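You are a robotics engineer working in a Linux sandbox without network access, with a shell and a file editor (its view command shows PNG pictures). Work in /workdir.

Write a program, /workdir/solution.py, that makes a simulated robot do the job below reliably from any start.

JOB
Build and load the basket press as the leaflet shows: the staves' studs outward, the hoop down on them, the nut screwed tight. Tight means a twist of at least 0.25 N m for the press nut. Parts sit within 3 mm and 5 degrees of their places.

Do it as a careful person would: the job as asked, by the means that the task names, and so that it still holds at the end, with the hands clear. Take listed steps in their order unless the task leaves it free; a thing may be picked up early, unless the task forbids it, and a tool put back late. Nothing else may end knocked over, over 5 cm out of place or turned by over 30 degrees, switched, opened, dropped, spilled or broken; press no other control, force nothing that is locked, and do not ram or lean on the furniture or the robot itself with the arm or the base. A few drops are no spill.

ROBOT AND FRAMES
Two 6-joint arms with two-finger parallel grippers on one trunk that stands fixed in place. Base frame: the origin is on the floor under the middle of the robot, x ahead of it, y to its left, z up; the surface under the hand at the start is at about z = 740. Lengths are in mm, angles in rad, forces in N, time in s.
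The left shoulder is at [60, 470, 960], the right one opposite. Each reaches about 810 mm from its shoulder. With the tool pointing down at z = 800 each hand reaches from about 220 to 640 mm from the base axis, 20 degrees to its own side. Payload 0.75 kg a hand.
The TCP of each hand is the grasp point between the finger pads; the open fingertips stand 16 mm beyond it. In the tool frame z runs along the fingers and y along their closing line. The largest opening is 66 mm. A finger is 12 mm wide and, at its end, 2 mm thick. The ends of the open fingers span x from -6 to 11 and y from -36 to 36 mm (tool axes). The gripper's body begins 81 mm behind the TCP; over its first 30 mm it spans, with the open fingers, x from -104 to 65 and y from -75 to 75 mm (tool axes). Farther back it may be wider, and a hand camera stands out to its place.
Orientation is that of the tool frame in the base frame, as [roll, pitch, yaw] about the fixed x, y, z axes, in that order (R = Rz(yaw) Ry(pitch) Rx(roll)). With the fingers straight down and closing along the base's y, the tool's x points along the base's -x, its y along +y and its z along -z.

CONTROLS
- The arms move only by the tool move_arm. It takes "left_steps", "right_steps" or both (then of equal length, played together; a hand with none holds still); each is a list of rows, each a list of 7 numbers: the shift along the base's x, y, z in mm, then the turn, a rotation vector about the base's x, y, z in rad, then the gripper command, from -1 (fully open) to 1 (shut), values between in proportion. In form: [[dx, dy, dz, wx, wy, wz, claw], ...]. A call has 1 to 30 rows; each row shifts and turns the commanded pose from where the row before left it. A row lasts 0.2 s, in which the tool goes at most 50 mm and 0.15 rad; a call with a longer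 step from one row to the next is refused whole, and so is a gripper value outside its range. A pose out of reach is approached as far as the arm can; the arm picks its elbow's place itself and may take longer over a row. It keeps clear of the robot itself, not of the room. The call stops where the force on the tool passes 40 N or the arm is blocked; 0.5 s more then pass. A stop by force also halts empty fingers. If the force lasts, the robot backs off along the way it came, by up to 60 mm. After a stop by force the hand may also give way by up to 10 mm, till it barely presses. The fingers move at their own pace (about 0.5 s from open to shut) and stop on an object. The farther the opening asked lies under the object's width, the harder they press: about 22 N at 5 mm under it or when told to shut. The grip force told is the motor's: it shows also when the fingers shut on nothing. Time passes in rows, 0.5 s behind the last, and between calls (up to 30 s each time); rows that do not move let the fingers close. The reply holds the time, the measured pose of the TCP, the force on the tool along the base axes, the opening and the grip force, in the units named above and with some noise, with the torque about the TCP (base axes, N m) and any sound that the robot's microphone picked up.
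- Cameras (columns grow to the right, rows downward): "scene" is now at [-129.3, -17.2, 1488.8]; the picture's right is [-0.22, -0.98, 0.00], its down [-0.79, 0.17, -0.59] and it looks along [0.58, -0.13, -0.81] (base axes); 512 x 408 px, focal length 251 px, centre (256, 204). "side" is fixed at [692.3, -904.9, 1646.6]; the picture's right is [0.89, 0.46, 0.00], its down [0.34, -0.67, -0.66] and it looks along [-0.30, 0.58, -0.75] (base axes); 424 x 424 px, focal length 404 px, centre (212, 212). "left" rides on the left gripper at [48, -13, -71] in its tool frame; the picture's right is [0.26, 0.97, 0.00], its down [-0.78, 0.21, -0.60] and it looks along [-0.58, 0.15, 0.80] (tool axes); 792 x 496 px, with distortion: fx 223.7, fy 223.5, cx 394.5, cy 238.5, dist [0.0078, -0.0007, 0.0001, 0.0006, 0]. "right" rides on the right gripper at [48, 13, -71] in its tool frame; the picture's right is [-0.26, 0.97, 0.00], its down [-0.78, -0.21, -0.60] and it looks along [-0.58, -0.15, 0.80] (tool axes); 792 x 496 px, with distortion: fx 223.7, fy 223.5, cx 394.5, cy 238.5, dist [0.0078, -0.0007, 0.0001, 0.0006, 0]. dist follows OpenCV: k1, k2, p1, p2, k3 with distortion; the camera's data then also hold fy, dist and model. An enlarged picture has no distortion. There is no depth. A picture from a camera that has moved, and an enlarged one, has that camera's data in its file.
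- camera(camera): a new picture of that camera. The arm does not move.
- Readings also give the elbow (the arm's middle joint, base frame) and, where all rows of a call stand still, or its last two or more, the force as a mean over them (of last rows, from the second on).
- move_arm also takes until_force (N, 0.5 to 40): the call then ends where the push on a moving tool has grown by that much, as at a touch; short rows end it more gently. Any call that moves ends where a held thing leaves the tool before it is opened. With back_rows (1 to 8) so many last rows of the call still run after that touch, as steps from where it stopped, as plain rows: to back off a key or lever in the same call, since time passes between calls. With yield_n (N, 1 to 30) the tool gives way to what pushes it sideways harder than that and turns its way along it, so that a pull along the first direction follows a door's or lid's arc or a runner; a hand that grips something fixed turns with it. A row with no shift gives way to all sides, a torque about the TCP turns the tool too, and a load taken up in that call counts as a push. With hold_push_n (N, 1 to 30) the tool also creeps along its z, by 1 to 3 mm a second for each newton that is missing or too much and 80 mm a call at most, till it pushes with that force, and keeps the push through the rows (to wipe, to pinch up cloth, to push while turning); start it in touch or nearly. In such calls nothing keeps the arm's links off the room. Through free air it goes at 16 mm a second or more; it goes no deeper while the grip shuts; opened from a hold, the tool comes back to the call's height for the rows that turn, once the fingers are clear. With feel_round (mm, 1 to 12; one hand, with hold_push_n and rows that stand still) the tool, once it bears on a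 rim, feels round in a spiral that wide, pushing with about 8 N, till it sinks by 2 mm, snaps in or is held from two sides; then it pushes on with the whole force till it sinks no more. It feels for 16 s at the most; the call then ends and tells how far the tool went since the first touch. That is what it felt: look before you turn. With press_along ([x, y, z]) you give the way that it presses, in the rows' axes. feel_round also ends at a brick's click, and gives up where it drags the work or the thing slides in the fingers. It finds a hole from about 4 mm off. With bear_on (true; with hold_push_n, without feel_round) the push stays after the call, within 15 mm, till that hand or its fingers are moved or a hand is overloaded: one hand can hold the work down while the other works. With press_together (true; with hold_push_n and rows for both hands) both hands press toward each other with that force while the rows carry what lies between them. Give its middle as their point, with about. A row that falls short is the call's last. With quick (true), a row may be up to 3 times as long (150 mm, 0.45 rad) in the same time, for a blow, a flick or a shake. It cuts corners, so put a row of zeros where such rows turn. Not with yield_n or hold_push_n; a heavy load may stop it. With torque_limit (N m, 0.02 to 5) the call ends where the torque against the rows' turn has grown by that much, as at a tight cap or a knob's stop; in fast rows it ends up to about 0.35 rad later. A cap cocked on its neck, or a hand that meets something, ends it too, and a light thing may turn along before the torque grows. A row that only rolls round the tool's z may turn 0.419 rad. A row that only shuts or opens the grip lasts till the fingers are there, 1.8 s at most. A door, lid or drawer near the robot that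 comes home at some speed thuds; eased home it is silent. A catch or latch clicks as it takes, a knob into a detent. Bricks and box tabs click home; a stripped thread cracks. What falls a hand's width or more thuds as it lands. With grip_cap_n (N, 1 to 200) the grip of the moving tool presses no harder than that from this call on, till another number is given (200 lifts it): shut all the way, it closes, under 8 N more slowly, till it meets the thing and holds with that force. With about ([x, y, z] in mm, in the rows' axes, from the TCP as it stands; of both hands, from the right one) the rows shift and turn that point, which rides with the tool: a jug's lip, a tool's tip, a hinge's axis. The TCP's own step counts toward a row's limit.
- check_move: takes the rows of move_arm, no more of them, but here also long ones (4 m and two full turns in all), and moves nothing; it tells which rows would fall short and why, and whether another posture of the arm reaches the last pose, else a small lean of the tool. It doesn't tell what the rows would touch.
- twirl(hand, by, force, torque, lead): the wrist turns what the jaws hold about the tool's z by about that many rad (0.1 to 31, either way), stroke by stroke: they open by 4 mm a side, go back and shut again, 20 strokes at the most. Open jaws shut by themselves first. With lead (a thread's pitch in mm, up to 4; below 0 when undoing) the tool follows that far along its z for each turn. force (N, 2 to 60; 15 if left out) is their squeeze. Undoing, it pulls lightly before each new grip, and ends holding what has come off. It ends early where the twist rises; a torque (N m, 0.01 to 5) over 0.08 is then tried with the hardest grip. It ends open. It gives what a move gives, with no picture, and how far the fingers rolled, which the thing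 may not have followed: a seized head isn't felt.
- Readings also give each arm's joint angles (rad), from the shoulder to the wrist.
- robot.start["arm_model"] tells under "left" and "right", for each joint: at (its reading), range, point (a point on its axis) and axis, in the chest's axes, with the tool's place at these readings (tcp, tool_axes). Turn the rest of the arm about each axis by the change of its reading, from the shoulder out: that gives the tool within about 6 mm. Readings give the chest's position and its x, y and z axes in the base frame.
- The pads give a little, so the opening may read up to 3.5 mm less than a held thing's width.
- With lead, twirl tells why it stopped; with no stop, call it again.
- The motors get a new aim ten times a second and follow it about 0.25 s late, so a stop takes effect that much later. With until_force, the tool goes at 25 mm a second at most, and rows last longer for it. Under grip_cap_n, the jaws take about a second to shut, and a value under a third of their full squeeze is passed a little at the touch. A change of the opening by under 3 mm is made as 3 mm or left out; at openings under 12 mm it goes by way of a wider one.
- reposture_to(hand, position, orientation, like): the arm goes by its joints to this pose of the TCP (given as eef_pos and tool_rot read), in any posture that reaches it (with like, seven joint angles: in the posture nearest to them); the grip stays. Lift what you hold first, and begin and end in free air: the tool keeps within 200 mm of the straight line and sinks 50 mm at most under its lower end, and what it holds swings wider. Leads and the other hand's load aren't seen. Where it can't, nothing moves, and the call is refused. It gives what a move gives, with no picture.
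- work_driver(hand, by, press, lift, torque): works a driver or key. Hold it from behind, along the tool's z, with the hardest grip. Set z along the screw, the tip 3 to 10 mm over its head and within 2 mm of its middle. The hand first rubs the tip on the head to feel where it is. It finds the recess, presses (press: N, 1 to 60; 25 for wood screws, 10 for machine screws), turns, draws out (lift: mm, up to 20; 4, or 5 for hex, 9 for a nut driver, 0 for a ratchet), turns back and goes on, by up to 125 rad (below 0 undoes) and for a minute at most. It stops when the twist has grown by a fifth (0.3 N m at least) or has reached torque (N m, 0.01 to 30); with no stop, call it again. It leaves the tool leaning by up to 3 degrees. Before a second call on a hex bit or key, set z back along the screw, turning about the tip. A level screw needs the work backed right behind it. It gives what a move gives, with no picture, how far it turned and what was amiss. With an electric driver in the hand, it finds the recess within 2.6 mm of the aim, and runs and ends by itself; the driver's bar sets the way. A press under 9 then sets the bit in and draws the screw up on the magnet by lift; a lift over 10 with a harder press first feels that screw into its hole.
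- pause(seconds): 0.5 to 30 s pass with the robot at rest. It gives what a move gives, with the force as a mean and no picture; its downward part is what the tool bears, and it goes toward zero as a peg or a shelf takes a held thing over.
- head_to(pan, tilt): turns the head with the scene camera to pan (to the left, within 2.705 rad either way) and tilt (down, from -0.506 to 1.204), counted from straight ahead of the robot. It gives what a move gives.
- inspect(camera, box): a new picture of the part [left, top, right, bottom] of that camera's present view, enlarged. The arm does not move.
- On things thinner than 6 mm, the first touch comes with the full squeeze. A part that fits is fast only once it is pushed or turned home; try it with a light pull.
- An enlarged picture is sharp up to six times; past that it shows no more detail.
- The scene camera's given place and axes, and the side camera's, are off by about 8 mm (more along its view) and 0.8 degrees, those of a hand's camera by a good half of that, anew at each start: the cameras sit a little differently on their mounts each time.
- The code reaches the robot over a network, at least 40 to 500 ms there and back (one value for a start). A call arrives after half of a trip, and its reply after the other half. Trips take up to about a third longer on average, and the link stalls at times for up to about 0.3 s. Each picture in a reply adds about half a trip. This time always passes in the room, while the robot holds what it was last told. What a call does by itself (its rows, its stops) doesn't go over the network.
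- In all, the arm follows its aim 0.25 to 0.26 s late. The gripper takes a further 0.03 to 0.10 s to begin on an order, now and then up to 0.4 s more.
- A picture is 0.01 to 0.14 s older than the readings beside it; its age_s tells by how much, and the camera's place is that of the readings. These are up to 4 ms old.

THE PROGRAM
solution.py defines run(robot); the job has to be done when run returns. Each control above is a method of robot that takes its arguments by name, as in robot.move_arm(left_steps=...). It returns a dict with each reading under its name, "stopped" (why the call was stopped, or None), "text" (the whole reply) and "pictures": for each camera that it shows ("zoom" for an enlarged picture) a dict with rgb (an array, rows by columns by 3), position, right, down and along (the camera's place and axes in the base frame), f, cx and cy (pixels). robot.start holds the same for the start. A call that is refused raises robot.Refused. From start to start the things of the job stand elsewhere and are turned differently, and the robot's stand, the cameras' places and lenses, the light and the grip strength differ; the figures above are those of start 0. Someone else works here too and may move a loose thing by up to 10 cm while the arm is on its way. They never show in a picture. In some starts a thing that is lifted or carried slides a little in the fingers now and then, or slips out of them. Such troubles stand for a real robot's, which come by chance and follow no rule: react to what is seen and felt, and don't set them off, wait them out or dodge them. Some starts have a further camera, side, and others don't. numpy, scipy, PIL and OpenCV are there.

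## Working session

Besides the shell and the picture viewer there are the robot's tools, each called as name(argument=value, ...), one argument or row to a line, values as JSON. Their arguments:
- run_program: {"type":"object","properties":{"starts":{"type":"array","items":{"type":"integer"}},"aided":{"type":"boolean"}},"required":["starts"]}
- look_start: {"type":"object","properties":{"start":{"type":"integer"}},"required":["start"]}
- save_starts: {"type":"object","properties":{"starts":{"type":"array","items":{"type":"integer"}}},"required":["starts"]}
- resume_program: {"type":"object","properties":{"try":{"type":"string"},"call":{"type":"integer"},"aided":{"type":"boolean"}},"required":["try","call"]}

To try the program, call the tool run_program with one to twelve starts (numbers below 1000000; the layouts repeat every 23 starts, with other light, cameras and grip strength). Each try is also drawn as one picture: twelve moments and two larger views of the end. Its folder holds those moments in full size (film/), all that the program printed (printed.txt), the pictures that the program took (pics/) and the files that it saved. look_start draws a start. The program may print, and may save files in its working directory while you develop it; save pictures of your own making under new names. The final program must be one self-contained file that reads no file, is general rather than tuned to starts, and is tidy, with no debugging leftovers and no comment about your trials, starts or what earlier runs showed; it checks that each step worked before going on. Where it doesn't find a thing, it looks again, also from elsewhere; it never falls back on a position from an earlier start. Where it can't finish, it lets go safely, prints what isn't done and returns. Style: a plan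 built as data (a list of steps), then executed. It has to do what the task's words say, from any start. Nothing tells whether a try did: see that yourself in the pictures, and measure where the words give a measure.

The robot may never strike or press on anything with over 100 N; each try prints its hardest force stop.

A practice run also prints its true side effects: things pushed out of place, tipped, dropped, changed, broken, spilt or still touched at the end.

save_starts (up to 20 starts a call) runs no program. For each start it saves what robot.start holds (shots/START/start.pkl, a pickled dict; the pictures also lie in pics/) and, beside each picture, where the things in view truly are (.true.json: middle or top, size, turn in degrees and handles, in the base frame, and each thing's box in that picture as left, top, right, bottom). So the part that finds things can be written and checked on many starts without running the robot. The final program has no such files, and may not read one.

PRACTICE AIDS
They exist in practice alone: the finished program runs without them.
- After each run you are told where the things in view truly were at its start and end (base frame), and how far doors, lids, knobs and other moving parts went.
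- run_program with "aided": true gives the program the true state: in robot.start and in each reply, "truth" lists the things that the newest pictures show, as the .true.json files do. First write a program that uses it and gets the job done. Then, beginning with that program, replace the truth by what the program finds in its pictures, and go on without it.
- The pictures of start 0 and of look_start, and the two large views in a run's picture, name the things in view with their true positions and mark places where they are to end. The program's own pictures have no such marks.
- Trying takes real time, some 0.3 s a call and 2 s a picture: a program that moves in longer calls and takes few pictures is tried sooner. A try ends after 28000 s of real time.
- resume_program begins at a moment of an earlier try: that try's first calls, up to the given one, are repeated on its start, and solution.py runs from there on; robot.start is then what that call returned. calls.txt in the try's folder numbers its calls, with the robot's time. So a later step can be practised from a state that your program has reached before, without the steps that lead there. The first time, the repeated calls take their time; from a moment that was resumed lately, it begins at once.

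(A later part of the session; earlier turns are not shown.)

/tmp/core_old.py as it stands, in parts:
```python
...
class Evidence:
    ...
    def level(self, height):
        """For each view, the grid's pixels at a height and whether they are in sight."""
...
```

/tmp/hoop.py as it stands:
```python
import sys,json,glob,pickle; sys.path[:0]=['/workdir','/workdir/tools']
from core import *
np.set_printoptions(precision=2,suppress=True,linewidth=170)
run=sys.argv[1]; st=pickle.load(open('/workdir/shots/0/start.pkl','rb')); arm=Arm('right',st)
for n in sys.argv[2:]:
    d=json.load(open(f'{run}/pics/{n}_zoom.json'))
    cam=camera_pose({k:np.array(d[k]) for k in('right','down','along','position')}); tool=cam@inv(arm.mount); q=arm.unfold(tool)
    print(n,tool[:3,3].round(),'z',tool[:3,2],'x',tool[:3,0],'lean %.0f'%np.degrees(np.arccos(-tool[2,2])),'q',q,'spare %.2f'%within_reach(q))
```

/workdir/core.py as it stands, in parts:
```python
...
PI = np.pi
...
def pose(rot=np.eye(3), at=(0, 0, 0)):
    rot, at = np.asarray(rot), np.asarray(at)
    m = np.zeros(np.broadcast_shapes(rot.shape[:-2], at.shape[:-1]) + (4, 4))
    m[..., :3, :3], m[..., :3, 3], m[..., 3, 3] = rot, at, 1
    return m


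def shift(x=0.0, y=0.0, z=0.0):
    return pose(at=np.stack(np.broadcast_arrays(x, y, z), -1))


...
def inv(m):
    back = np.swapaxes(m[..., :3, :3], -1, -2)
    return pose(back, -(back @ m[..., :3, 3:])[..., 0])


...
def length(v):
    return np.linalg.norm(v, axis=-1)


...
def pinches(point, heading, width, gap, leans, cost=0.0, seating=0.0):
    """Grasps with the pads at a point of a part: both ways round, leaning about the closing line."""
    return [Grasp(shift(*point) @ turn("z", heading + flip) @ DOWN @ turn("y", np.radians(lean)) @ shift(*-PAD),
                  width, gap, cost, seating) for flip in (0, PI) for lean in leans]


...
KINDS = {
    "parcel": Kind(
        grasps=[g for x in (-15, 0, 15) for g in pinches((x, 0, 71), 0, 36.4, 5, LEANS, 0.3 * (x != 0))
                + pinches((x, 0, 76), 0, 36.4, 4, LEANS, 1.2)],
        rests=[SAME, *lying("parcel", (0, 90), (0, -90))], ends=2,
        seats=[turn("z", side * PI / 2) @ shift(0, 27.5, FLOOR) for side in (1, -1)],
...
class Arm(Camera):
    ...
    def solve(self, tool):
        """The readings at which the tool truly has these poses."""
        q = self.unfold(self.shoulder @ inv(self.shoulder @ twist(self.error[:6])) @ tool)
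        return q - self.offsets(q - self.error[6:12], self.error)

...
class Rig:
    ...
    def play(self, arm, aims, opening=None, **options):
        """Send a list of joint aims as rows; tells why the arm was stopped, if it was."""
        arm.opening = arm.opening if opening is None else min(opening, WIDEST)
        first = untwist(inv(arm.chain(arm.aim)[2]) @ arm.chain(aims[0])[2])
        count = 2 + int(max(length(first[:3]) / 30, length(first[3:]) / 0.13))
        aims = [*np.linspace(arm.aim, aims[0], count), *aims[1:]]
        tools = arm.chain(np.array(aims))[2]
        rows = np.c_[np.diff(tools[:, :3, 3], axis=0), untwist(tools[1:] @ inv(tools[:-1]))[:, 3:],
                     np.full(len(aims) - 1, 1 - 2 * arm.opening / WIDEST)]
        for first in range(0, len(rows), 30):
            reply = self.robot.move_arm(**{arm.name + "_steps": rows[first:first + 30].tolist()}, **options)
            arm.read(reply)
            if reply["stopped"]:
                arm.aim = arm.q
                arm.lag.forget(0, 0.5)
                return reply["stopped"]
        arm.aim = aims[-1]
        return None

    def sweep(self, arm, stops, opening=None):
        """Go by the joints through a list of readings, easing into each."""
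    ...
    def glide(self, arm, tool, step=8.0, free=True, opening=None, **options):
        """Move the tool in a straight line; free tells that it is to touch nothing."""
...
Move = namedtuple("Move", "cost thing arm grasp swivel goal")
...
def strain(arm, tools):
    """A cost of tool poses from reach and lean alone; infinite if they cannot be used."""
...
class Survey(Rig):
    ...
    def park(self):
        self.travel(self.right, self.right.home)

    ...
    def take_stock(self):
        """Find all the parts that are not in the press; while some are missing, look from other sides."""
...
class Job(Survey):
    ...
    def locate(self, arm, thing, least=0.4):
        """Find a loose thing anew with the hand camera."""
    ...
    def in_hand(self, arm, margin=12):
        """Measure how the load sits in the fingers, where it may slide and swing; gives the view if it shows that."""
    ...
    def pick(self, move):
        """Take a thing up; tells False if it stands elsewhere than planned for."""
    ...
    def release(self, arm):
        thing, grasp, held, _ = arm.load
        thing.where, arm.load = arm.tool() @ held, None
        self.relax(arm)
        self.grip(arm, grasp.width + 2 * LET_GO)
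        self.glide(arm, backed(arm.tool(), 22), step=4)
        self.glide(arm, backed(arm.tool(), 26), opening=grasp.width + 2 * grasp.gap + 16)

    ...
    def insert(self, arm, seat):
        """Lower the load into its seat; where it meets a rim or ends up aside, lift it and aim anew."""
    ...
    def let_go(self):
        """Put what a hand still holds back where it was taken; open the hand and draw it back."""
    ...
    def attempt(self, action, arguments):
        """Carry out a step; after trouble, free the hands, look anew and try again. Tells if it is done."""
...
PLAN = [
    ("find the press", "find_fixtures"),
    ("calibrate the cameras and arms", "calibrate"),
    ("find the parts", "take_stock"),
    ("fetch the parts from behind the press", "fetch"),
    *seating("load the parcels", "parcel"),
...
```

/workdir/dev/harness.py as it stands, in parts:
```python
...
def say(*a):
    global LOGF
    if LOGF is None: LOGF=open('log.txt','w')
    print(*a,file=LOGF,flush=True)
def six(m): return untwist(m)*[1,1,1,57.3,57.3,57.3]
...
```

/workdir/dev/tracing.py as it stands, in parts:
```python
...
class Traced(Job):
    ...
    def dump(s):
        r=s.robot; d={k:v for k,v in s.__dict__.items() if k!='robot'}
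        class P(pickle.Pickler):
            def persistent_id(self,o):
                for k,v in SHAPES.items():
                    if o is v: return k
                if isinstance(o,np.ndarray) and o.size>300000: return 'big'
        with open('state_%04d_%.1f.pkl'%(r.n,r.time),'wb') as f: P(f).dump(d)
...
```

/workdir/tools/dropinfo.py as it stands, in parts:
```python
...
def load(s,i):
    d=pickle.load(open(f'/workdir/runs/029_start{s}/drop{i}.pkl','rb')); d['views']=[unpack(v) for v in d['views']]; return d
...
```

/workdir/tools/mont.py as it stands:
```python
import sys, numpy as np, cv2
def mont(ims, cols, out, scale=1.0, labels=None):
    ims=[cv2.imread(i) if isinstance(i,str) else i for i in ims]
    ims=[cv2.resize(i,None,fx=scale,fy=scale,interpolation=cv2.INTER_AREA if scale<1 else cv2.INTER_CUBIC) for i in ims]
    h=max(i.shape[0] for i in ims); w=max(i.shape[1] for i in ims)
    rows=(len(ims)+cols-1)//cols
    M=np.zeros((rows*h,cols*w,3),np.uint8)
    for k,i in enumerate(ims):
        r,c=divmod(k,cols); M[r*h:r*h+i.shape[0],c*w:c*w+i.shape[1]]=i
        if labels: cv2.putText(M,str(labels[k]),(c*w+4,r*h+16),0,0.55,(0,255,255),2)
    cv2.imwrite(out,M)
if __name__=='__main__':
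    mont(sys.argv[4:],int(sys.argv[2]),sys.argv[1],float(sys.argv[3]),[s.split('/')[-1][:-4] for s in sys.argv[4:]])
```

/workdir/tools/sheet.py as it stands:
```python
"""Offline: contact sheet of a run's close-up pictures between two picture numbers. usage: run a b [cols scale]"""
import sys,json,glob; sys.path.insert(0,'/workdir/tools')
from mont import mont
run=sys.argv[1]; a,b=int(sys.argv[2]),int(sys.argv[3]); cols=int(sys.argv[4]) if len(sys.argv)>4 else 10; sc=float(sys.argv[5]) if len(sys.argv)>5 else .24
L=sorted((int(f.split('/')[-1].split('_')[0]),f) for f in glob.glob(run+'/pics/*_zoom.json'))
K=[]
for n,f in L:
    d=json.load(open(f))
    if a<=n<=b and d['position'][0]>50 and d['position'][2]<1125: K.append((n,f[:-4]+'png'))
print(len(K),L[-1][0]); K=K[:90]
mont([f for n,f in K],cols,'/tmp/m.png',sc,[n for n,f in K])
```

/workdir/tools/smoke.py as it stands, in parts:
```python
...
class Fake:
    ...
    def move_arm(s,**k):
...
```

View /workdir/runs/053_start144/film.png

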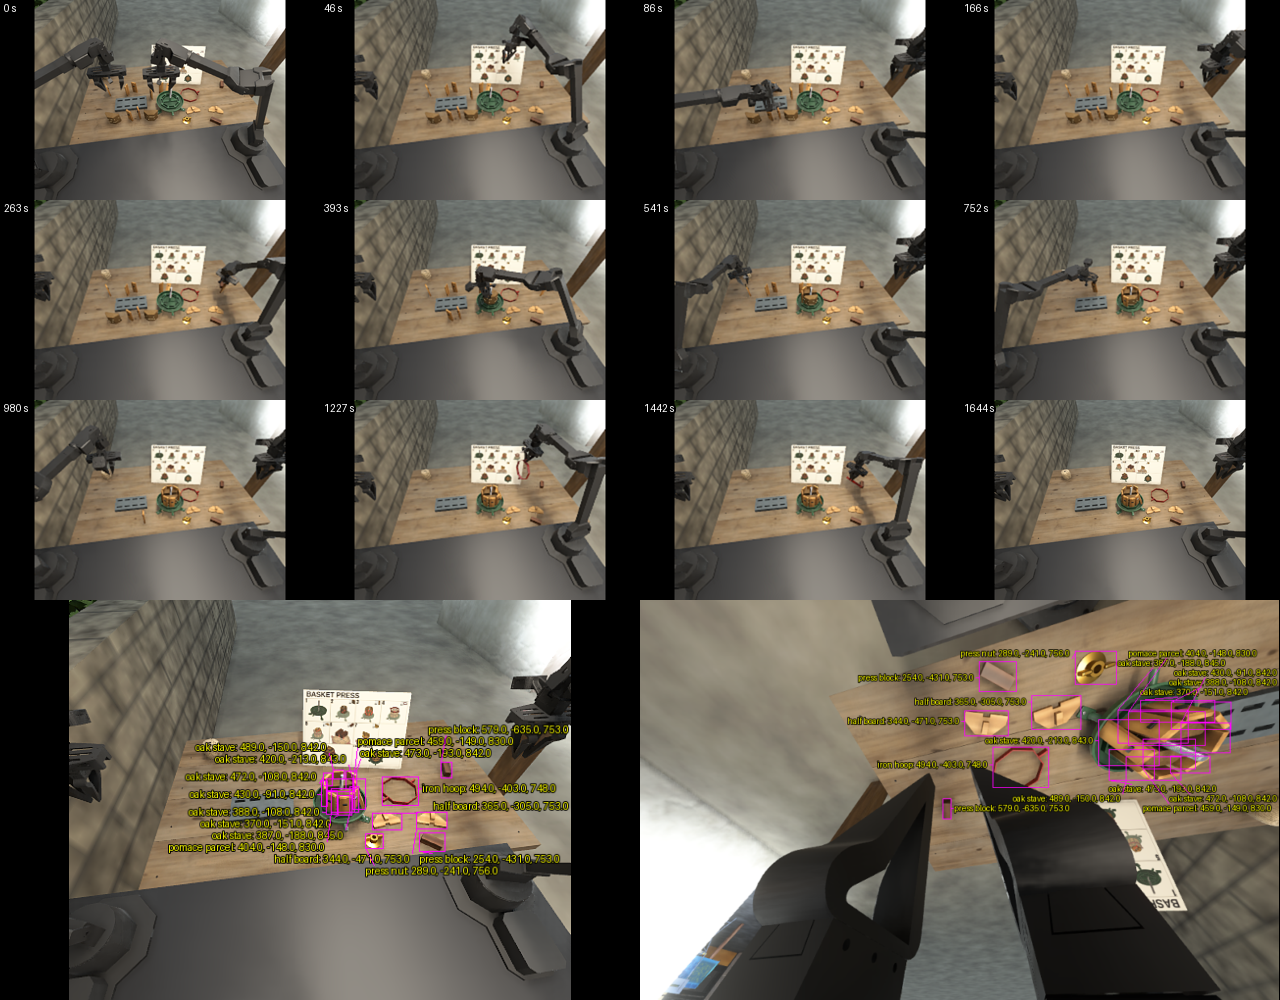

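View /tmp/m.png

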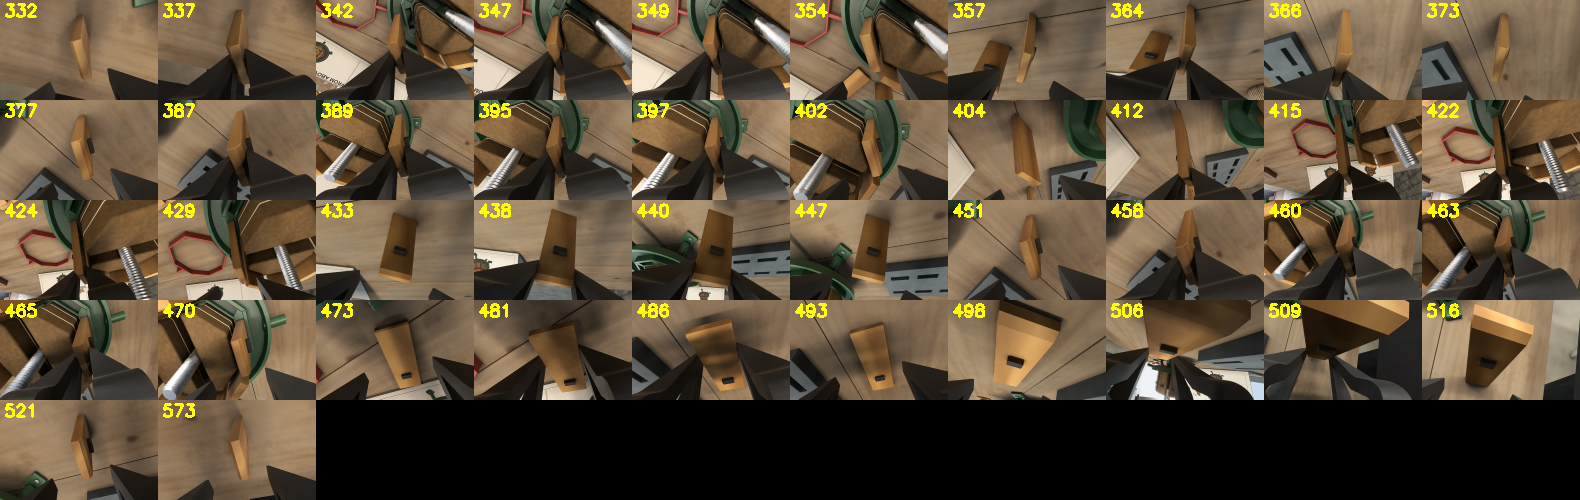

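```bash
cd /workdir && python3 tools/sheet.py runs/053_start144 600 860 6 0.33; python3 /tmp/hoop.py runs/053_start144 $(python3 - <<'E'
import json,glob
L=sorted((int(f.split('/')[-1].split('_')[0]),f) for f in glob.glob('runs/053_start144/pics/*_zoom.json'))
print(*['%03d'%n for n,f in L if n>600 and json.load(open(f))['position'][0]>50 and json.load(open(f))['position'][2]<1125])
E
); sed -n '630,700p' runs/053_start144/calls.txt | tr '\n' ';' | sed 's/move_arm/M/g; s/inspect/i/g'
```

```text
22 850
626 [321. 179. 790.] z [ 0.03 -0.65 -0.76] x [ 0.49 -0.65  0.58] lean 41 q [ 1.26  1.4   0.2  -0.29  2.21 -0.93] spare -0.22
631 [319. 148. 780.] z [ 0.03 -0.64 -0.77] x [ 0.49 -0.66  0.57] lean 40 q [ 1.24  1.41  0.2  -0.28  2.18 -0.94] spare -0.22
634 [313.   1. 865.] z [ 0.61  0.36 -0.71] x [-0.31 -0.71 -0.63] lean 45 q [ 1.25  0.48  1.79 -1.18  0.53  1.2 ] spare 0.33
641 [283. -19. 873.] z [ 0.6   0.34 -0.72] x [-0.33 -0.72 -0.61] lean 44 q [ 1.31  0.39  1.89 -1.13  0.57  1.22] spare 0.37
645 [312.  10. 889.] z [ 0.15 -0.22 -0.96] x [-0.52  0.81 -0.27] lean 16 q [ 1.17  0.88  0.76 -0.23  1.64  2.17] spare 0.32
652 [321.  -1. 867.] z [ 0.14 -0.22 -0.97] x [-0.52  0.81 -0.26] lean 15 q [ 1.15  0.87  0.87 -0.22  1.55  2.16] spare 0.34
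656 [ 375. -203.  925.] z [-0.19  0.16 -0.97] x [ 0.72 -0.65 -0.25] lean 14 q [ 0.59  0.3   1.65  0.25  1.27 -1.9 ] spare 0.85
660 [ 387. -189.  905.] z [-0.18  0.17 -0.97] x [ 0.72 -0.65 -0.25] lean 14 q [ 0.6   0.37  1.61  0.26  1.22 -1.9 ] spare 0.84
662 [ 387. -190.  916.] z [-0.17  0.17 -0.97] x [ 0.72 -0.65 -0.24] lean 14 q [ 0.6   0.35  1.6   0.26  1.25 -1.9 ] spare 0.85
669 [ 386. -188.  898.] z [-0.17  0.18 -0.97] x [ 0.71 -0.65 -0.25] lean 15 q [ 0.6   0.37  1.63  0.27  1.19 -1.91] spare 0.83
671 [ 387. -188.  890.] z [-0.18  0.18 -0.97] x [ 0.71 -0.66 -0.25] lean 15 q [ 0.6   0.39  1.64  0.28  1.17 -1.91] spare 0.82
676 [ 395. -198.  937.] z [-0.17  0.18 -0.97] x [ 0.71 -0.66 -0.25] lean 14 q [ 0.57  0.33  1.56  0.26  1.31 -1.89] spare 0.81
679 [ 529. -400.  807.] z [-0.  0. -1.] x [-0.27  0.96  0.  ] lean 0 q [0.15 0.62 1.53 0.   1.   1.44] spare 0.59
685 [ 530. -402.  781.] z [ 0.   -0.01 -1.  ] x [-0.27  0.96 -0.01] lean 0 q [ 0.15  0.67  1.53 -0.01  0.94  1.45] spare 0.53
750 [ 343. -396.  864.] z [-0.03 -0.74 -0.67] x [ 0.37 -0.63  0.68] lean 48 q [ 0.65  0.36  2.04 -0.61  1.39 -0.97] spare 0.73
756 [ 338. -431.  856.] z [-0.02 -0.74 -0.68] x [ 0.4  -0.62  0.67] lean 47 q [ 0.59  0.32  2.15 -0.68  1.3  -0.99] spare 0.75
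759 [ 432. -403.  782.] z [ 0.18  0.68 -0.71] x [-0.15 -0.69 -0.7 ] lean 45 q [-0.2   0.53  2.12  1.17  0.87 -2.51] spare 0.49
766 [ 428. -437.  791.] z [ 0.19  0.68 -0.7 ] x [-0.11 -0.7  -0.71] lean 45 q [-0.3   0.51  2.12  1.1   0.92 -2.56] spare 0.44
769 [ 542. -492.  807.] z [-0.   -0.02 -1.  ] x [-0.53  0.85 -0.02] lean 1 q [-0.04  0.64  1.48 -0.02  1.02  0.98] spare 0.56
775 [ 541. -492.  780.] z [-0.01 -0.02 -1.  ] x [-0.53  0.85 -0.01] lean 1 q [-0.04  0.7   1.49 -0.02  0.97  0.98] spare 0.51
844 [ 541. -481.  806.] z [ 0.   -0.01 -1.  ] x [ 0.52 -0.85  0.01] lean 0 q [-0.02  0.64  1.49 -0.01  1.01 -2.14] spare 0.57
850 [ 537. -480.  781.] z [-0.   -0.01 -1.  ] x [ 0.53 -0.85  0.01] lean 1 q [-0.02  0.68  1.52 -0.01  0.95 -2.14] spare 0.53
630 1203.7 s M;631 1204.8 s M;632 1206.4 s M;633 1206.4 s i;634 1212.3 s M;635 1217.6 s M;636 1221.5 s M;637 1226.7 s M;638 1229.4 s M;639 1234.6 s M;640 1237.5 s M;641 1242.8 s M;642 1245.6 s M;643 1250.7 s M;644 1253.6 s M;645 1258.9 s M;646 1261.6 s M;647 1267.0 s M;648 1269.8 s M;649 1275.1 s M;650 1277.7 s M;651 1279.9 s M;652 1280.8 s M;653 1281.7 s M;654 1284.1 s M;655 1288.2 s M;656 1288.2 s i;657 1288.3 s i;658 1288.3 s i;659 1288.4 s i;660 1288.5 s i;661 1288.6 s i;662 1288.7 s i;663 1288.8 s i;664 1290.6 s M;665 1290.7 s i;666 1290.8 s i;667 1293.7 s M;668 1293.7 s i;669 1293.8 s i;670 1297.2 s M;671 1297.2 s i;672 1297.3 s i;673 1304.0 s M;674 1305.9 s M;675 1306.0 s i;676 1306.1 s i;677 1308.3 s M;678 1308.4 s i;679 1308.5 s i;680 1315.2 s M;681 1317.9 s M;682 1320.3 s M;683 1320.4 s i;684 1320.5 s i;685 1323.4 s M;686 1323.4 s i;687 1323.5 s i;688 1330.3 s M;689 1332.4 s M;690 1332.5 s i;691 1332.6 s i;692 1369.2 s M;693 1371.9 s M;694 1378.6 s M;695 1378.7 s i;696 1380.2 s M;697 1381.2 s M;698 1383.4 s M;699 1384.3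 s M;700 1385.9 s M;
```

View /tmp/m.png

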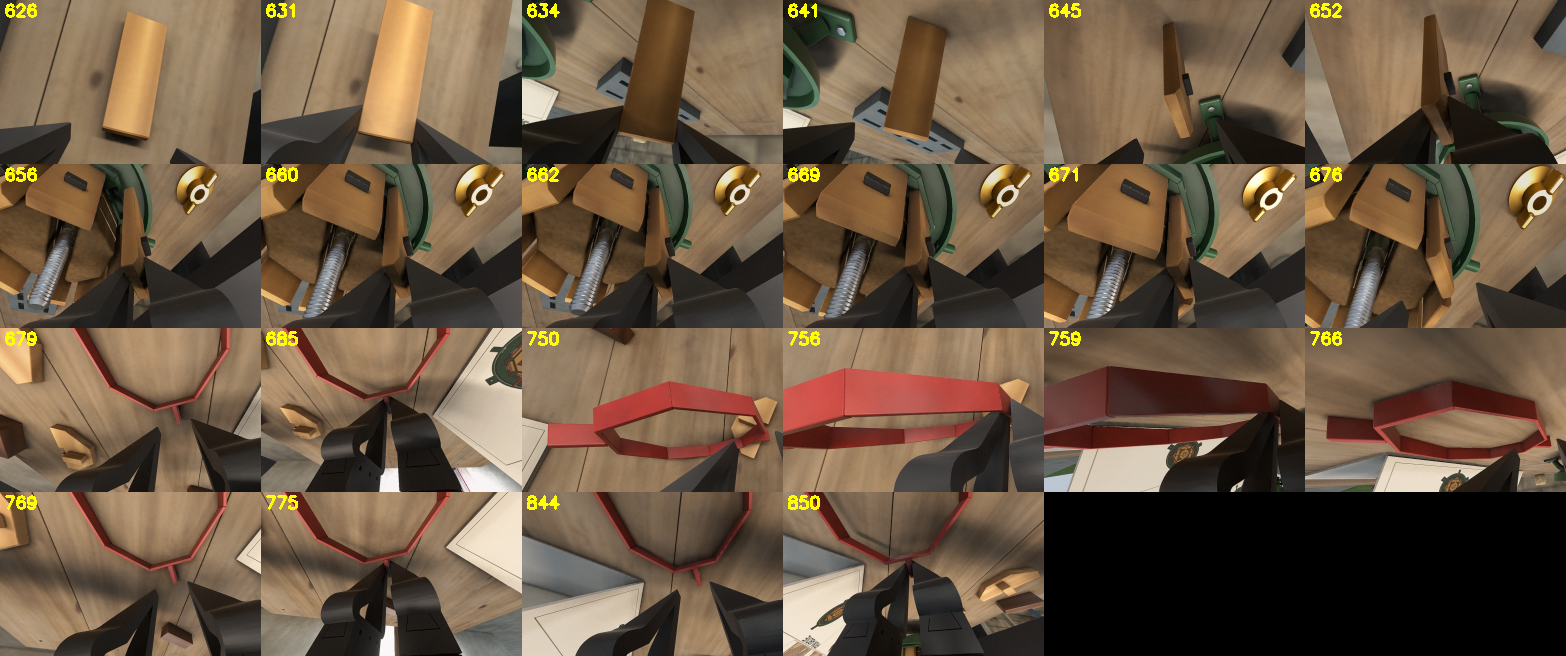

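View /workdir/runs/053_start144/film/09_1227s.png

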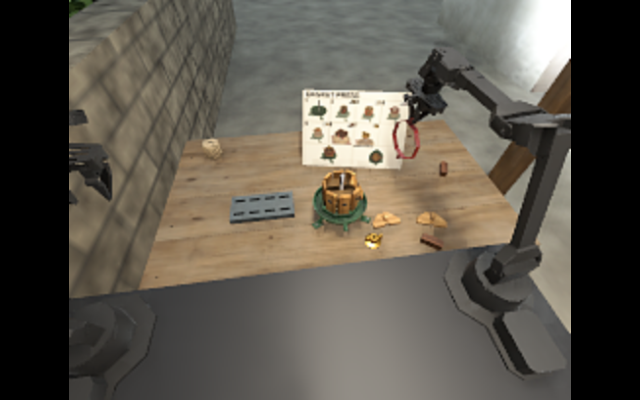

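```bash
cd /workdir && cat > solution.py <<'E'
def run(robot):
    row = [[0, 0, 0, 0, 0, 0, 1]] * 6
    r = robot.move_arm(left_steps=row, right_steps=row)
    print("force", r["left_finger_force"], r["right_finger_force"], "width", r["left_gripper_width"], r["right_gripper_width"])
E
cat dev/harness.py | head -60; cat dev/chaos.py | head -50
```

```text
"""Dev only: cached calibration, truth, logging."""
import sys, pickle, glob, os, time
sys.path[:0]=['/workdir','/workdir/tools']
import numpy as np, cv2
import core
from core import *
np.set_printoptions(precision=2,suppress=True,linewidth=190)
LOGF=None; COUNT=[0]
def say(*a):
    global LOGF
    if LOGF is None: LOGF=open('log.txt','w')
    print(*a,file=LOGF,flush=True)
def six(m): return untwist(m)*[1,1,1,57.3,57.3,57.3]
def key(start): return tuple(np.round(start['pictures']['scene']['position'],0))+(round(start['pictures']['scene']['f']),)
def cached(rig,start):
    for f in sorted(glob.glob('/workdir/runs/*/survey.pkl')):
        d=pickle.load(open(f,'rb'))
        if key(d['start'])==key(start):
            for c in rig.calibration.cameras:
                c.error=d['errors'][c.name]
                if c.name!='scene': c.mount=Arm(c.name,d['start']).mount; c.read(start)
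            rig.calibration.marks=d['marks']; return d
def layout_of(start):
    import json
    best=None
    for s in range(23):
        d=pickle.load(open(f'/workdir/shots/{s}/start.pkl','rb'))
        e=np.abs(np.array(d['left_eef_pos'])-start['left_eef_pos']).sum()+np.abs(np.array(d['right_eef_pos'])-start['right_eef_pos']).sum()
        if best is None or e<best[0]: best=(e,s)
    return best[1]
def true_pose(t):
    n=t['name'].split()[1]; x,y,z=t['centre']
    W=shift(x,y,t['foot_top_z'][0])@turn('z',np.radians(t['yaw']))
    if n=='stave':
        if t['tilt']>45: W=W@turn('z',np.pi)@KINDS['stave'].rests[1]
        else: W=W@turn('z',np.pi)@shift(0,-2.5,0)
    return n,W
def truth_things(s):
    from truth import truth
    return [Thing(*true_pose(t)) for t in truth(s)]
def overlay(view,bodies,screens=(),col=(0,255,255),img=None):
    if img is None:
        img=view.rgb[...,::-1].astype(float); img=np.clip(img*np.clip(115/np.median(img[...,1]),1,3),0,255).astype(np.uint8).copy()
    for k,(sh,W) in enumerate(bodies):
        for p in sight(view,sh,W,[(s,w,0) for j,(s,w) in enumerate(bodies) if j!=k]+list(screens),3000)[1]:
            cv2.circle(img,tuple((p*16).round().astype(int)),10,col,-1,cv2.LINE_AA,4)
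    return img
def save(tag,img):
    COUNT[0]+=1; cv2.imwrite('o%03d_%s.jpg'%(COUNT[0],tag),img,[cv2.IMWRITE_JPEG_QUALITY,90]); return COUNT[0]
def bench(job):
    pts=np.vstack([t.corners() for t in job.things]+[carry(W,s.corners) for s,W in job.fixtures()])
    job.bench=Bulk([prism(pts[:,:2],BENCH-100,BENCH+100)])
"""Dev only: the whole job, with a few parts let fall during their carry."""
from tracing import *
import tracing
class Dropping(Counting):
    cut=None
    def __getattr__(s,name):
        f=Counting.__getattr__(s,name)
        def call(**k):
            if name=='move_arm' and s.cut is not None:
                key=[x for x in k if x.endswith('steps')][0]; rows=[list(r) for r in k[key]]
                if s.cut<len(rows):
                    rows=rows[:s.cut+2]
                    for r in rows[s.cut:]: r[6]=s.claw
                    s.cut=None; f(**{key:rows}); return dict(f(**{key:[[0,0,0,0,0,0,1]]}),stopped='let fall')
                s.cut-=len(rows)
            return f(**k)
        return call
def main(robot,plan):
    t0=time.time(); job=Traced(robot); job.robot=Dropping(robot,job.robot.n); rng=np.random.default_rng(start_no()); count={}
    todo=plan.get(start_no(),{})
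    class P:
        sweep=Job.sweep
    Plain=P(); Plain.play=None
    def rows_of(p,arm,stops):
        n=[0]; p.play=lambda arm,aims,*a,**k:n.__setitem__(0,len(aims)); arm.lag.learn=lambda *a:None
        p.sweep(arm,stops); del arm.lag.learn; return n[0]
    def hooked(s,arm,stops,opening=None):
        if sys._getframe(1).f_code.co_name=='deliver':
            kind=arm.load.thing.kind; count[kind]=count.get(kind,0)+1
            if (kind,count[kind]) in todo:
                n=rows_of(Plain,arm,stops); s.robot.cut=int(todo[kind,count[kind]]*(n-2)); s.robot.claw=1-2*min(66,arm.load.grasp.width+8)/66
                say('PRINT FALL',kind,'row',s.robot.cut,'of',n)
        return Job.sweep(s,arm,stops,opening)
    Traced.sweep=hooked
    conf=Traced.confirm
    def flagged(s,camera,thing,seat,*a):
        r=conf(s,camera,thing,seat,*a)
        if camera is s.scene and todo.pop(('flag',thing.kind,int(thing.seat)),None): say('PRINT FLAG',thing.kind,thing.seat); return False
        return r
    Traced.confirm=flagged
    core.Job=lambda robot:job
    try: core.run(robot)
    except Exception: say(traceback.format_exc()); raise
    say('END',job.robot.n,'calls t=%.0f real %.0f'%(job.robot.time,time.time()-t0))
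```

run_program(
  starts=[144,136,116,122,103,135],
)

```text
start 144: the program ran to its end; ended at 2 s after 1 calls; force stops 0; side effects: none; picture: runs/054_start144/film.png
truly, at the start (base frame, mm): oak stave middle [604.0, 101.0, 792.0], turned -113.0 degrees; oak stave middle [575.0, -106.0, 792.0], turned 119.0 degrees; oak stave middle [602.0, 298.0, 792.0], turned 23.0 degrees; oak stave middle [585.0, 157.0, 792.0], turned 156.0 degrees; oak stave middle [521.0, -22.0, 792.0], turned -165.0 degrees; oak stave middle [358.0, 74.0, 792.0], turned -165.0 degrees; oak stave middle [345.0, 133.0, 792.0], turned -134.0 degrees; oak stave middle [614.0, -174.0, 747.0], turned -108.0 degrees; iron hoop middle [510.0, -323.0, 748.0], turned -77.0 degrees; pomace parcel middle [336.0, -6.0, 780.0], turned 85.0 degrees; half board middle [365.0, -305.0, 753.0], turned -84.0 degrees; press block middle [254.0, -431.0, 753.0], turned -38.0 degrees; pomace parcel middle [348.0, 245.0, 780.0], turned 73.0 degrees; half board middle [344.0, -471.0, 753.0], turned -110.0 degrees; press block middle [582.0, -625.0, 753.0], turned 65.0 degrees; press nut middle [289.0, -241.0, 756.0], turned -87.0 degrees
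truly, at the end (base frame, mm): oak stave middle [604.0, 101.0, 792.0], turned -113.0 degrees; oak stave middle [575.0, -106.0, 792.0], turned 119.0 degrees; oak stave middle [602.0, 298.0, 792.0], turned 23.0 degrees; oak stave middle [585.0, 157.0, 792.0], turned 156.0 degrees; oak stave middle [521.0, -22.0, 792.0], turned -165.0 degrees; oak stave middle [358.0, 74.0, 792.0], turned -165.0 degrees; oak stave middle [345.0, 133.0, 792.0], turned -134.0 degrees; oak stave middle [614.0, -174.0, 747.0], turned -108.0 degrees; iron hoop middle [510.0, -323.0, 748.0], turned -77.0 degrees; pomace parcel middle [336.0, -6.0, 780.0], turned 85.0 degrees; half board middle [365.0, -305.0, 753.0], turned -84.0 degrees; press block middle [254.0, -431.0, 753.0], turned -38.0 degrees; pomace parcel middle [348.0, 245.0, 780.0], turned 73.0 degrees; half board middle [344.0, -471.0, 753.0], turned -110.0 degrees; press block middle [582.0, -625.0, 753.0], turned 65.0 degrees; press nut middle [289.0, -241.0, 756.0], turned -87.0 degrees
force 14.9 14.2 width 0.0 0.0

start 136: the program ran to its end; ended at 2 s after 1 calls; force stops 0; side effects: none; picture: runs/054_start136/film.png
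truly, at the start (base frame, mm): oak stave middle [576.0, -97.0, 792.0], turned -21.0 degrees; oak stave middle [441.0, 319.0, 792.0], turned -60.0 degrees; oak stave middle [630.0, 221.0, 792.0], turned 69.0 degrees; oak stave middle [395.0, 274.0, 792.0], turned -103.0 degrees; oak stave middle [313.0, 62.0, 792.0], turned -171.0 degrees; oak stave middle [628.0, 73.0, 792.0], turned -27.0 degrees; oak stave middle [368.0, -6.0, 792.0], turned 67.0 degrees; oak stave middle [327.0, -60.0, 792.0], turned 76.0 degrees; iron hoop middle [531.0, -411.0, 748.0], turned 179.0 degrees; pomace parcel middle [330.0, 303.0, 780.0], turned 117.0 degrees; half board middle [307.0, -345.0, 753.0], turned -177.0 degrees; press block middle [257.0, -563.0, 753.0], turned -154.0 degrees; pomace parcel middle [328.0, 182.0, 780.0], turned -19.0 degrees; half board middle [283.0, -450.0, 753.0], turned -66.0 degrees; press block middle [420.0, -566.0, 753.0], turned -151.0 degrees; press nut middle [449.0, -287.0, 756.0], turned 54.0 degrees
truly, at the end (base frame, mm): oak stave middle [576.0, -97.0, 792.0], turned -21.0 degrees; oak stave middle [441.0, 319.0, 792.0], turned -60.0 degrees; oak stave middle [630.0, 221.0, 792.0], turned 69.0 degrees; oak stave middle [395.0, 274.0, 792.0], turned -103.0 degrees; oak stave middle [313.0, 62.0, 792.0], turned -171.0 degrees; oak stave middle [628.0, 73.0, 792.0], turned -27.0 degrees; oak stave middle [368.0, -6.0, 792.0], turned 67.0 degrees; oak stave middle [327.0, -60.0, 792.0], turned 76.0 degrees; iron hoop middle [531.0, -411.0, 748.0], turned 179.0 degrees; pomace parcel middle [330.0, 303.0, 780.0], turned 117.0 degrees; half board middle [307.0, -345.0, 753.0], turned -177.0 degrees; press block middle [257.0, -563.0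, 753.0], turned -154.0 degrees; pomace parcel middle [328.0, 182.0, 780.0], turned -19.0 degrees; half board middle [283.0, -450.0, 753.0], turned -66.0 degrees; press block middle [420.0, -566.0, 753.0], turned -151.0 degrees; press nut middle [449.0, -287.0, 756.0], turned 54.0 degrees
force 17.5 17.7 width 0.0 0.0

start 116: the program ran to its end; ended at 2 s after 1 calls; force stops 0; side effects: none; picture: runs/054_start116/film.png
truly, at the start (base frame, mm): oak stave middle [272.0, 119.0, 792.0], turned 15.0 degrees; oak stave middle [280.0, -139.0, 792.0], turned 132.0 degrees; oak stave middle [336.0, 59.0, 792.0], turned 136.0 degrees; oak stave middle [387.0, -309.0, 792.0], turned 169.0 degrees; oak stave middle [214.0, 123.0, 792.0], turned 169.0 degrees; oak stave middle [564.0, 208.0, 792.0], turned -133.0 degrees; oak stave middle [523.0, -47.0, 792.0], turned -25.0 degrees; oak stave middle [535.0, 47.0, 792.0], turned -98.0 degrees; iron hoop middle [438.0, -444.0, 748.0], turned 104.0 degrees; pomace parcel middle [435.0, -88.0, 780.0], turned -174.0 degrees; half board middle [235.0, -314.0, 753.0], turned -169.0 degrees; press block middle [260.0, -492.0, 753.0], turned -64.0 degrees; pomace parcel middle [290.0, 269.0, 780.0], turned -14.0 degrees; half board middle [492.0, -656.0, 753.0], turned -133.0 degrees; press block middle [242.0, -711.0, 753.0], turned -17.0 degrees; press nut middle [235.0, -53.0, 756.0], turned 75.0 degrees
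truly, at the end (base frame, mm): oak stave middle [272.0, 119.0, 792.0], turned 15.0 degrees; oak stave middle [280.0, -139.0, 792.0], turned 132.0 degrees; oak stave middle [336.0, 59.0, 792.0], turned 136.0 degrees; oak stave middle [387.0, -309.0, 792.0], turned 169.0 degrees; oak stave middle [214.0, 123.0, 792.0], turned 169.0 degrees; oak stave middle [564.0, 208.0, 792.0], turned -133.0 degrees; oak stave middle [523.0, -47.0, 792.0], turned -25.0 degrees; oak stave middle [535.0, 47.0, 792.0], turned -98.0 degrees; iron hoop middle [438.0, -444.0, 748.0], turned 104.0 degrees; pomace parcel middle [435.0, -88.0, 780.0], turned -174.0 degrees; half board middle [235.0, -314.0, 753.0], turned -169.0 degrees; press block middle [260.0, -492.0, 753.0], turned -64.0 degrees; pomace parcel middle [290.0, 269.0, 780.0], turned -14.0 degrees; half board middle [492.0, -656.0, 753.0], turned -133.0 degrees; press block middle [242.0, -711.0, 753.0], turned -17.0 degrees; press nut middle [235.0, -53.0, 756.0], turned 75.0 degrees
force 16.6 16.6 width 0.0 0.0

start 122: the program ran to its end; ended at 2 s after 1 calls; force stops 0; side effects: none; picture: runs/054_start122/film.png
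truly, at the start (base frame, mm): oak stave middle [530.0, -31.0, 792.0], turned 18.0 degrees; oak stave middle [297.0, 250.0, 792.0], turned -34.0 degrees; oak stave middle [447.0, 371.0, 792.0], turned 88.0 degrees; oak stave middle [562.0, -132.0, 792.0], turned -13.0 degrees; oak stave middle [551.0, 300.0, 792.0], turned 162.0 degrees; oak stave middle [458.0, 21.0, 792.0], turned 162.0 degrees; oak stave middle [511.0, 23.0, 792.0], turned 112.0 degrees; oak stave middle [391.0, 253.0, 792.0], turned 48.0 degrees; iron hoop middle [631.0, -387.0, 748.0], turned 134.0 degrees; pomace parcel middle [312.0, 157.0, 780.0], turned -35.0 degrees; half board middle [357.0, -282.0, 753.0], turned -94.0 degrees; press block middle [273.0, -424.0, 753.0], turned -134.0 degrees; pomace parcel middle [273.0, 342.0, 780.0], turned -106.0 degrees; half board middle [437.0, -417.0, 753.0], turned 52.0 degrees; press block middle [263.0, -212.0, 753.0], turned 49.0 degrees; press nut middle [274.0, -13.0, 756.0], turned 86.0 degrees
truly, at the end (base frame, mm): oak stave middle [530.0, -31.0, 792.0], turned 18.0 degrees; oak stave middle [297.0, 250.0, 792.0], turned -34.0 degrees; oak stave middle [447.0, 371.0, 792.0], turned 88.0 degrees; oak stave middle [562.0, -132.0, 792.0], turned -13.0 degrees; oak stave middle [551.0, 300.0, 792.0], turned 162.0 degrees; oak stave middle [458.0, 21.0, 792.0], turned 162.0 degrees; oak stave middle [511.0, 23.0, 792.0], turned 112.0 degrees; oak stave middle [391.0, 253.0, 792.0], turned 48.0 degrees; iron hoop middle [631.0, -387.0, 748.0], turned 134.0 degrees; pomace parcel middle [312.0, 157.0, 780.0], turned -35.0 degrees; half board middle [357.0, -282.0, 753.0], turned -94.0 degrees; press block middle [273.0, -424.0, 753.0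], turned -134.0 degrees; pomace parcel middle [273.0, 342.0, 780.0], turned -106.0 degrees; half board middle [437.0, -417.0, 753.0], turned 52.0 degrees; press block middle [263.0, -212.0, 753.0], turned 49.0 degrees; press nut middle [274.0, -13.0, 756.0], turned 86.0 degrees
force 26.2 25.8 width 0.0 0.0

start 103: the program ran to its end; ended at 2 s after 1 calls; force stops 0; side effects: none; picture: runs/054_start103/film.png
truly, at the start (base frame, mm): oak stave middle [630.0, 71.0, 792.0], turned 72.0 degrees; oak stave middle [389.0, 154.0, 792.0], turned -120.0 degrees; oak stave middle [490.0, -37.0, 792.0], turned -73.0 degrees; oak stave middle [583.0, -218.0, 792.0], turned 170.0 degrees; oak stave middle [291.0, 240.0, 792.0], turned 77.0 degrees; oak stave middle [596.0, -59.0, 792.0], turned 97.0 degrees; oak stave middle [603.0, 174.0, 792.0], turned -88.0 degrees; oak stave middle [384.0, 328.0, 792.0], turned -148.0 degrees; iron hoop middle [554.0, -368.0, 748.0], turned -78.0 degrees; pomace parcel middle [303.0, 13.0, 780.0], turned -156.0 degrees; half board middle [315.0, -267.0, 753.0], turned 110.0 degrees; press block middle [334.0, -634.0, 753.0], turned 113.0 degrees; pomace parcel middle [306.0, 109.0, 780.0], turned -41.0 degrees; half board middle [327.0, -485.0, 753.0], turned -74.0 degrees; press block middle [566.0, -621.0, 753.0], turned 56.0 degrees; press nut middle [299.0, -79.0, 756.0], turned 62.0 degrees
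truly, at the end (base frame, mm): oak stave middle [630.0, 71.0, 792.0], turned 72.0 degrees; oak stave middle [389.0, 154.0, 792.0], turned -120.0 degrees; oak stave middle [490.0, -37.0, 792.0], turned -73.0 degrees; oak stave middle [583.0, -218.0, 792.0], turned 170.0 degrees; oak stave middle [291.0, 240.0, 792.0], turned 77.0 degrees; oak stave middle [596.0, -59.0, 792.0], turned 97.0 degrees; oak stave middle [603.0, 174.0, 792.0], turned -88.0 degrees; oak stave middle [384.0, 328.0, 792.0], turned -148.0 degrees; iron hoop middle [554.0, -368.0, 748.0], turned -78.0 degrees; pomace parcel middle [303.0, 13.0, 780.0], turned -156.0 degrees; half board middle [315.0, -267.0, 753.0], turned 110.0 degrees; press block middle [334.0, -634.0, 753.0], turned 113.0 degrees; pomace parcel middle [306.0, 109.0, 780.0], turned -41.0 degrees; half board middle [327.0, -485.0, 753.0], turned -74.0 degrees; press block middle [566.0, -621.0, 753.0], turned 56.0 degrees; press nut middle [299.0, -79.0, 756.0], turned 62.0 degrees
force 26.1 25.9 width 0.0 0.0

start 135: the program ran to its end; ended at 2 s after 1 calls; force stops 0; side effects: none; picture: runs/054_start135/film.png
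truly, at the start (base frame, mm): oak stave middle [429.0, -126.0, 792.0], turned -159.0 degrees; oak stave middle [557.0, -304.0, 792.0], turned 45.0 degrees; oak stave middle [318.0, -335.0, 792.0], turned -10.0 degrees; oak stave middle [270.0, -267.0, 792.0], turned -177.0 degrees; oak stave middle [303.0, 147.0, 792.0], turned -78.0 degrees; oak stave middle [579.0, 151.0, 792.0], turned -54.0 degrees; oak stave middle [343.0, 100.0, 792.0], turned -177.0 degrees; oak stave middle [305.0, 41.0, 792.0], turned -33.0 degrees; iron hoop middle [494.0, -444.0, 748.0], turned 175.0 degrees; pomace parcel middle [382.0, -42.0, 780.0], turned 91.0 degrees; half board middle [316.0, -537.0, 753.0], turned 2.0 degrees; press block middle [297.0, -743.0, 753.0], turned -117.0 degrees; pomace parcel middle [539.0, -178.0, 780.0], turned 153.0 degrees; half board middle [599.0, -695.0, 753.0], turned 29.0 degrees; press block middle [655.0, -525.0, 753.0], turned 67.0 degrees; press nut middle [273.0, -67.0, 756.0], turned 174.0 degrees
truly, at the end (base frame, mm): oak stave middle [429.0, -126.0, 792.0], turned -159.0 degrees; oak stave middle [557.0, -304.0, 792.0], turned 45.0 degrees; oak stave middle [318.0, -335.0, 792.0], turned -10.0 degrees; oak stave middle [270.0, -267.0, 792.0], turned -177.0 degrees; oak stave middle [303.0, 147.0, 792.0], turned -78.0 degrees; oak stave middle [579.0, 151.0, 792.0], turned -54.0 degrees; oak stave middle [343.0, 100.0, 792.0], turned -177.0 degrees; oak stave middle [305.0, 41.0, 792.0], turned -33.0 degrees; iron hoop middle [494.0, -444.0, 748.0], turned 175.0 degrees; pomace parcel middle [382.0, -42.0, 780.0], turned 91.0 degrees; half board middle [316.0, -537.0, 753.0], turned 2.0 degrees; press block middle [297.0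, -743.0, 753.0], turned -117.0 degrees; pomace parcel middle [539.0, -178.0, 780.0], turned 153.0 degrees; half board middle [599.0, -695.0, 753.0], turned 29.0 degrees; press block middle [655.0, -525.0, 753.0], turned 67.0 degrees; press nut middle [273.0, -67.0, 756.0], turned 174.0 degrees
force 25.7 25.5 width 0.0 0.0
```

```bash
cd /workdir && cat > dev/hoopx.py <<'E'
"""Dev only: how well various grasps hold the hoop level."""
from tracing import *
def ear(job,hoop,lean,px,pz,cam_in,near=True):
    """lean>0: fingers point toward the hoop's middle; cam_in: tool x toward the hoop's middle."""
    best=[]
    for x in (-px,px):
        for g in pinches((x,0,pz),0,6,6,(lean,-lean)):
            inward=-np.sign(x)
            if (lean==0 or g.pose[0,2]*inward*lean>0) and (g.pose[0,0]*inward>0)==cam_in:
                best.append((length((hoop.where@g.pose-job.right.shoulder)[:2,3])*(1 if near else -1),g))
    return min(best,key=lambda b:b[0])[1]
def trial(job,g,tag):
    hoop=next(t for t in job.things if t.kind=='hoop'); arm=job.right
    KINDS['hoop'].grasps.append(g); k=len(KINDS['hoop'].grasps)-1
    tool=hoop.where@g.pose
    if np.isinf(strain(arm,tool)): say('RES',tag,'unusable'); return
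    out=[]
    def droop():
        job.in_hand(arm); out.append('%5.1f'%np.degrees(np.arccos(np.clip((g.pose@arm.load.held)[2,2],-1,1))))
    try:
        if not job.pick(Move(0,hoop,arm,k,np.zeros(2),None)): job.pick(Move(0,hoop,arm,k,np.zeros(2),None))
        droop(); o=arm.load.origin; first=six(inv(arm.load.held)@inv(g.pose))
        job.glide(arm,shift(z=60)@o); droop()
        job.robot.pause(seconds=8); droop()
        job.sweep(arm,[arm.solve(shift(20,-70,60)@o),arm.solve(shift(z=60)@o)]); droop()
        say('RES',tag,*out,'w %.1f'%arm.width,'first',first.round(1)[[0,2]],'F',arm.force)
        job.glide(arm,shift(z=8)@o,step=4,free=False); job.glide(arm,shift(z=-1)@o,step=2,free=False)
        w=o@inv(g.pose); job.release(arm); hoop.where=w; job.locate(arm,hoop)
    except Trouble as e:
        say('RES',tag,*out,'TROUBLE',e); job.let_go(); job.take_stock()
def main(robot,trials):
    job=Traced(robot)
    for _,a,*r in PLAN[:3]: job.attempt(a,r)
    job.dump(); say('READY',job.robot.n)
    for t in trials:
        hoop=next(t for t in job.things if t.kind=='hoop')
        if t[0]=='wall':
            gs=[g for a in (PI/2,-PI/2) for g in pinches((64.5*np.cos(a),64.5*np.sin(a),t[2]),a+PI/2,3,6,(t[1],))]
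            g=min(gs,key=lambda g:strain(job.right,hoop.where@g.pose))
        else: g=ear(job,hoop,*t)
        trial(job,g,str(t))
    job.park()
E
cat > solution.py <<'E'
import sys
sys.path.insert(0,'/workdir/dev')
from hoopx import main
def run(robot): main(robot,[(0,77,9.5,True),(30,77,9.5,True),(45,77,9.5,True),(60,77,9.5,True),(20,72.5,9,True),(30,73,9,True),(45,74,9.5,True),(60,74,9.5,True),(-30,80,9.5,True),(30,73,9,False),('wall',0,9.5),('wall',45,9.5)])
E
```

```text
(no output)
```

run_program(
  starts=[144],
)

```text
start 144: the program ran to its end; ended at 516 s after 263 calls; force stops 0; side effects: none; picture: runs/055_start144/film.png
truly, at the start (base frame, mm): oak stave middle [604.0, 101.0, 792.0], turned -113.0 degrees; oak stave middle [575.0, -106.0, 792.0], turned 119.0 degrees; oak stave middle [602.0, 298.0, 792.0], turned 23.0 degrees; oak stave middle [585.0, 157.0, 792.0], turned 156.0 degrees; oak stave middle [521.0, -22.0, 792.0], turned -165.0 degrees; oak stave middle [358.0, 74.0, 792.0], turned -165.0 degrees; oak stave middle [345.0, 133.0, 792.0], turned -134.0 degrees; oak stave middle [614.0, -174.0, 747.0], turned -108.0 degrees; iron hoop middle [510.0, -323.0, 748.0], turned -77.0 degrees; pomace parcel middle [336.0, -6.0, 780.0], turned 85.0 degrees; half board middle [365.0, -305.0, 753.0], turned -84.0 degrees; press block middle [254.0, -431.0, 753.0], turned -38.0 degrees; pomace parcel middle [348.0, 245.0, 780.0], turned 73.0 degrees; half board middle [344.0, -471.0, 753.0], turned -110.0 degrees; press block middle [582.0, -625.0, 753.0], turned 65.0 degrees; press nut middle [289.0, -241.0, 756.0], turned -87.0 degrees
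truly, at the end (base frame, mm): oak stave middle [604.0, 101.0, 792.0], turned -113.0 degrees; oak stave middle [575.0, -106.0, 792.0], turned 119.0 degrees; oak stave middle [602.0, 298.0, 792.0], turned 23.0 degrees; oak stave middle [585.0, 157.0, 792.0], turned 156.0 degrees; oak stave middle [521.0, -22.0, 792.0], turned -165.0 degrees; oak stave middle [358.0, 74.0, 792.0], turned -165.0 degrees; oak stave middle [345.0, 133.0, 792.0], turned -134.0 degrees; oak stave middle [614.0, -174.0, 747.0], turned -108.0 degrees; iron hoop middle [513.0, -318.0, 748.0], turned -78.0 degrees; pomace parcel middle [336.0, -6.0, 780.0], turned 85.0 degrees; half board middle [365.0, -305.0, 753.0], turned -84.0 degrees; press block middle [254.0, -431.0, 753.0], turned -38.0 degrees; pomace parcel middle [348.0, 245.0, 780.0], turned 73.0 degrees; half board middle [344.0, -471.0, 753.0], turned -110.0 degrees; press block middle [582.0, -625.0, 753.0], turned 65.0 degrees; press nut middle [289.0, -241.0, 756.0], turned -87.0 degrees
```

```bash
cd /workdir; grep -E "^RES|READY|STOPPED|PRINT|Error" runs/055_start144/log.txt | cut -c1-200
```

```text
READY 96
RES (0, 77, 9.5, True)   8.2  19.9  21.4  21.0 w 5.7 first [-0.5 10.8] F [ 5.1 -0.1 -4.1]
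RES (30, 77, 9.5, True)   7.8  19.9  20.6  20.2 w 5.5 first [ 0.7 10.5] F [ 5.4 -0.7 -3.3]
RES (45, 77, 9.5, True) unusable
RES (60, 77, 9.5, True) unusable
RES (20, 72.5, 9, True)   3.0  20.6  21.9  20.7 w 5.7 first [0.4 4.2] F [ 6.3 -0.5 -4.6]
RES (30, 73, 9, True)   7.8  21.8  22.5  20.3 w 5.5 first [ 1.9 10.5] F [ 6.  -0.4 -4.3]
RES (45, 74, 9.5, True) unusable
RES (60, 74, 9.5, True) unusable
RES (-30, 80, 9.5, True)   7.8  19.2  20.2  19.7 w 5.5 first [-0.4 12.1] F [-2.5 -2.7 -0.6]
RES (30, 73, 9, False)   0.0  19.7  21.1  19.9 w 5.5 first [0. 0.] F [ 6.2 -0.6 -3.5]
RES ('wall', 0, 9.5)   0.8   1.0   1.5   1.4 w 2.6 first [0.9 2.9] F [ 6.7  2.2 -3.7]
RES ('wall', 45, 9.5) unusable
```

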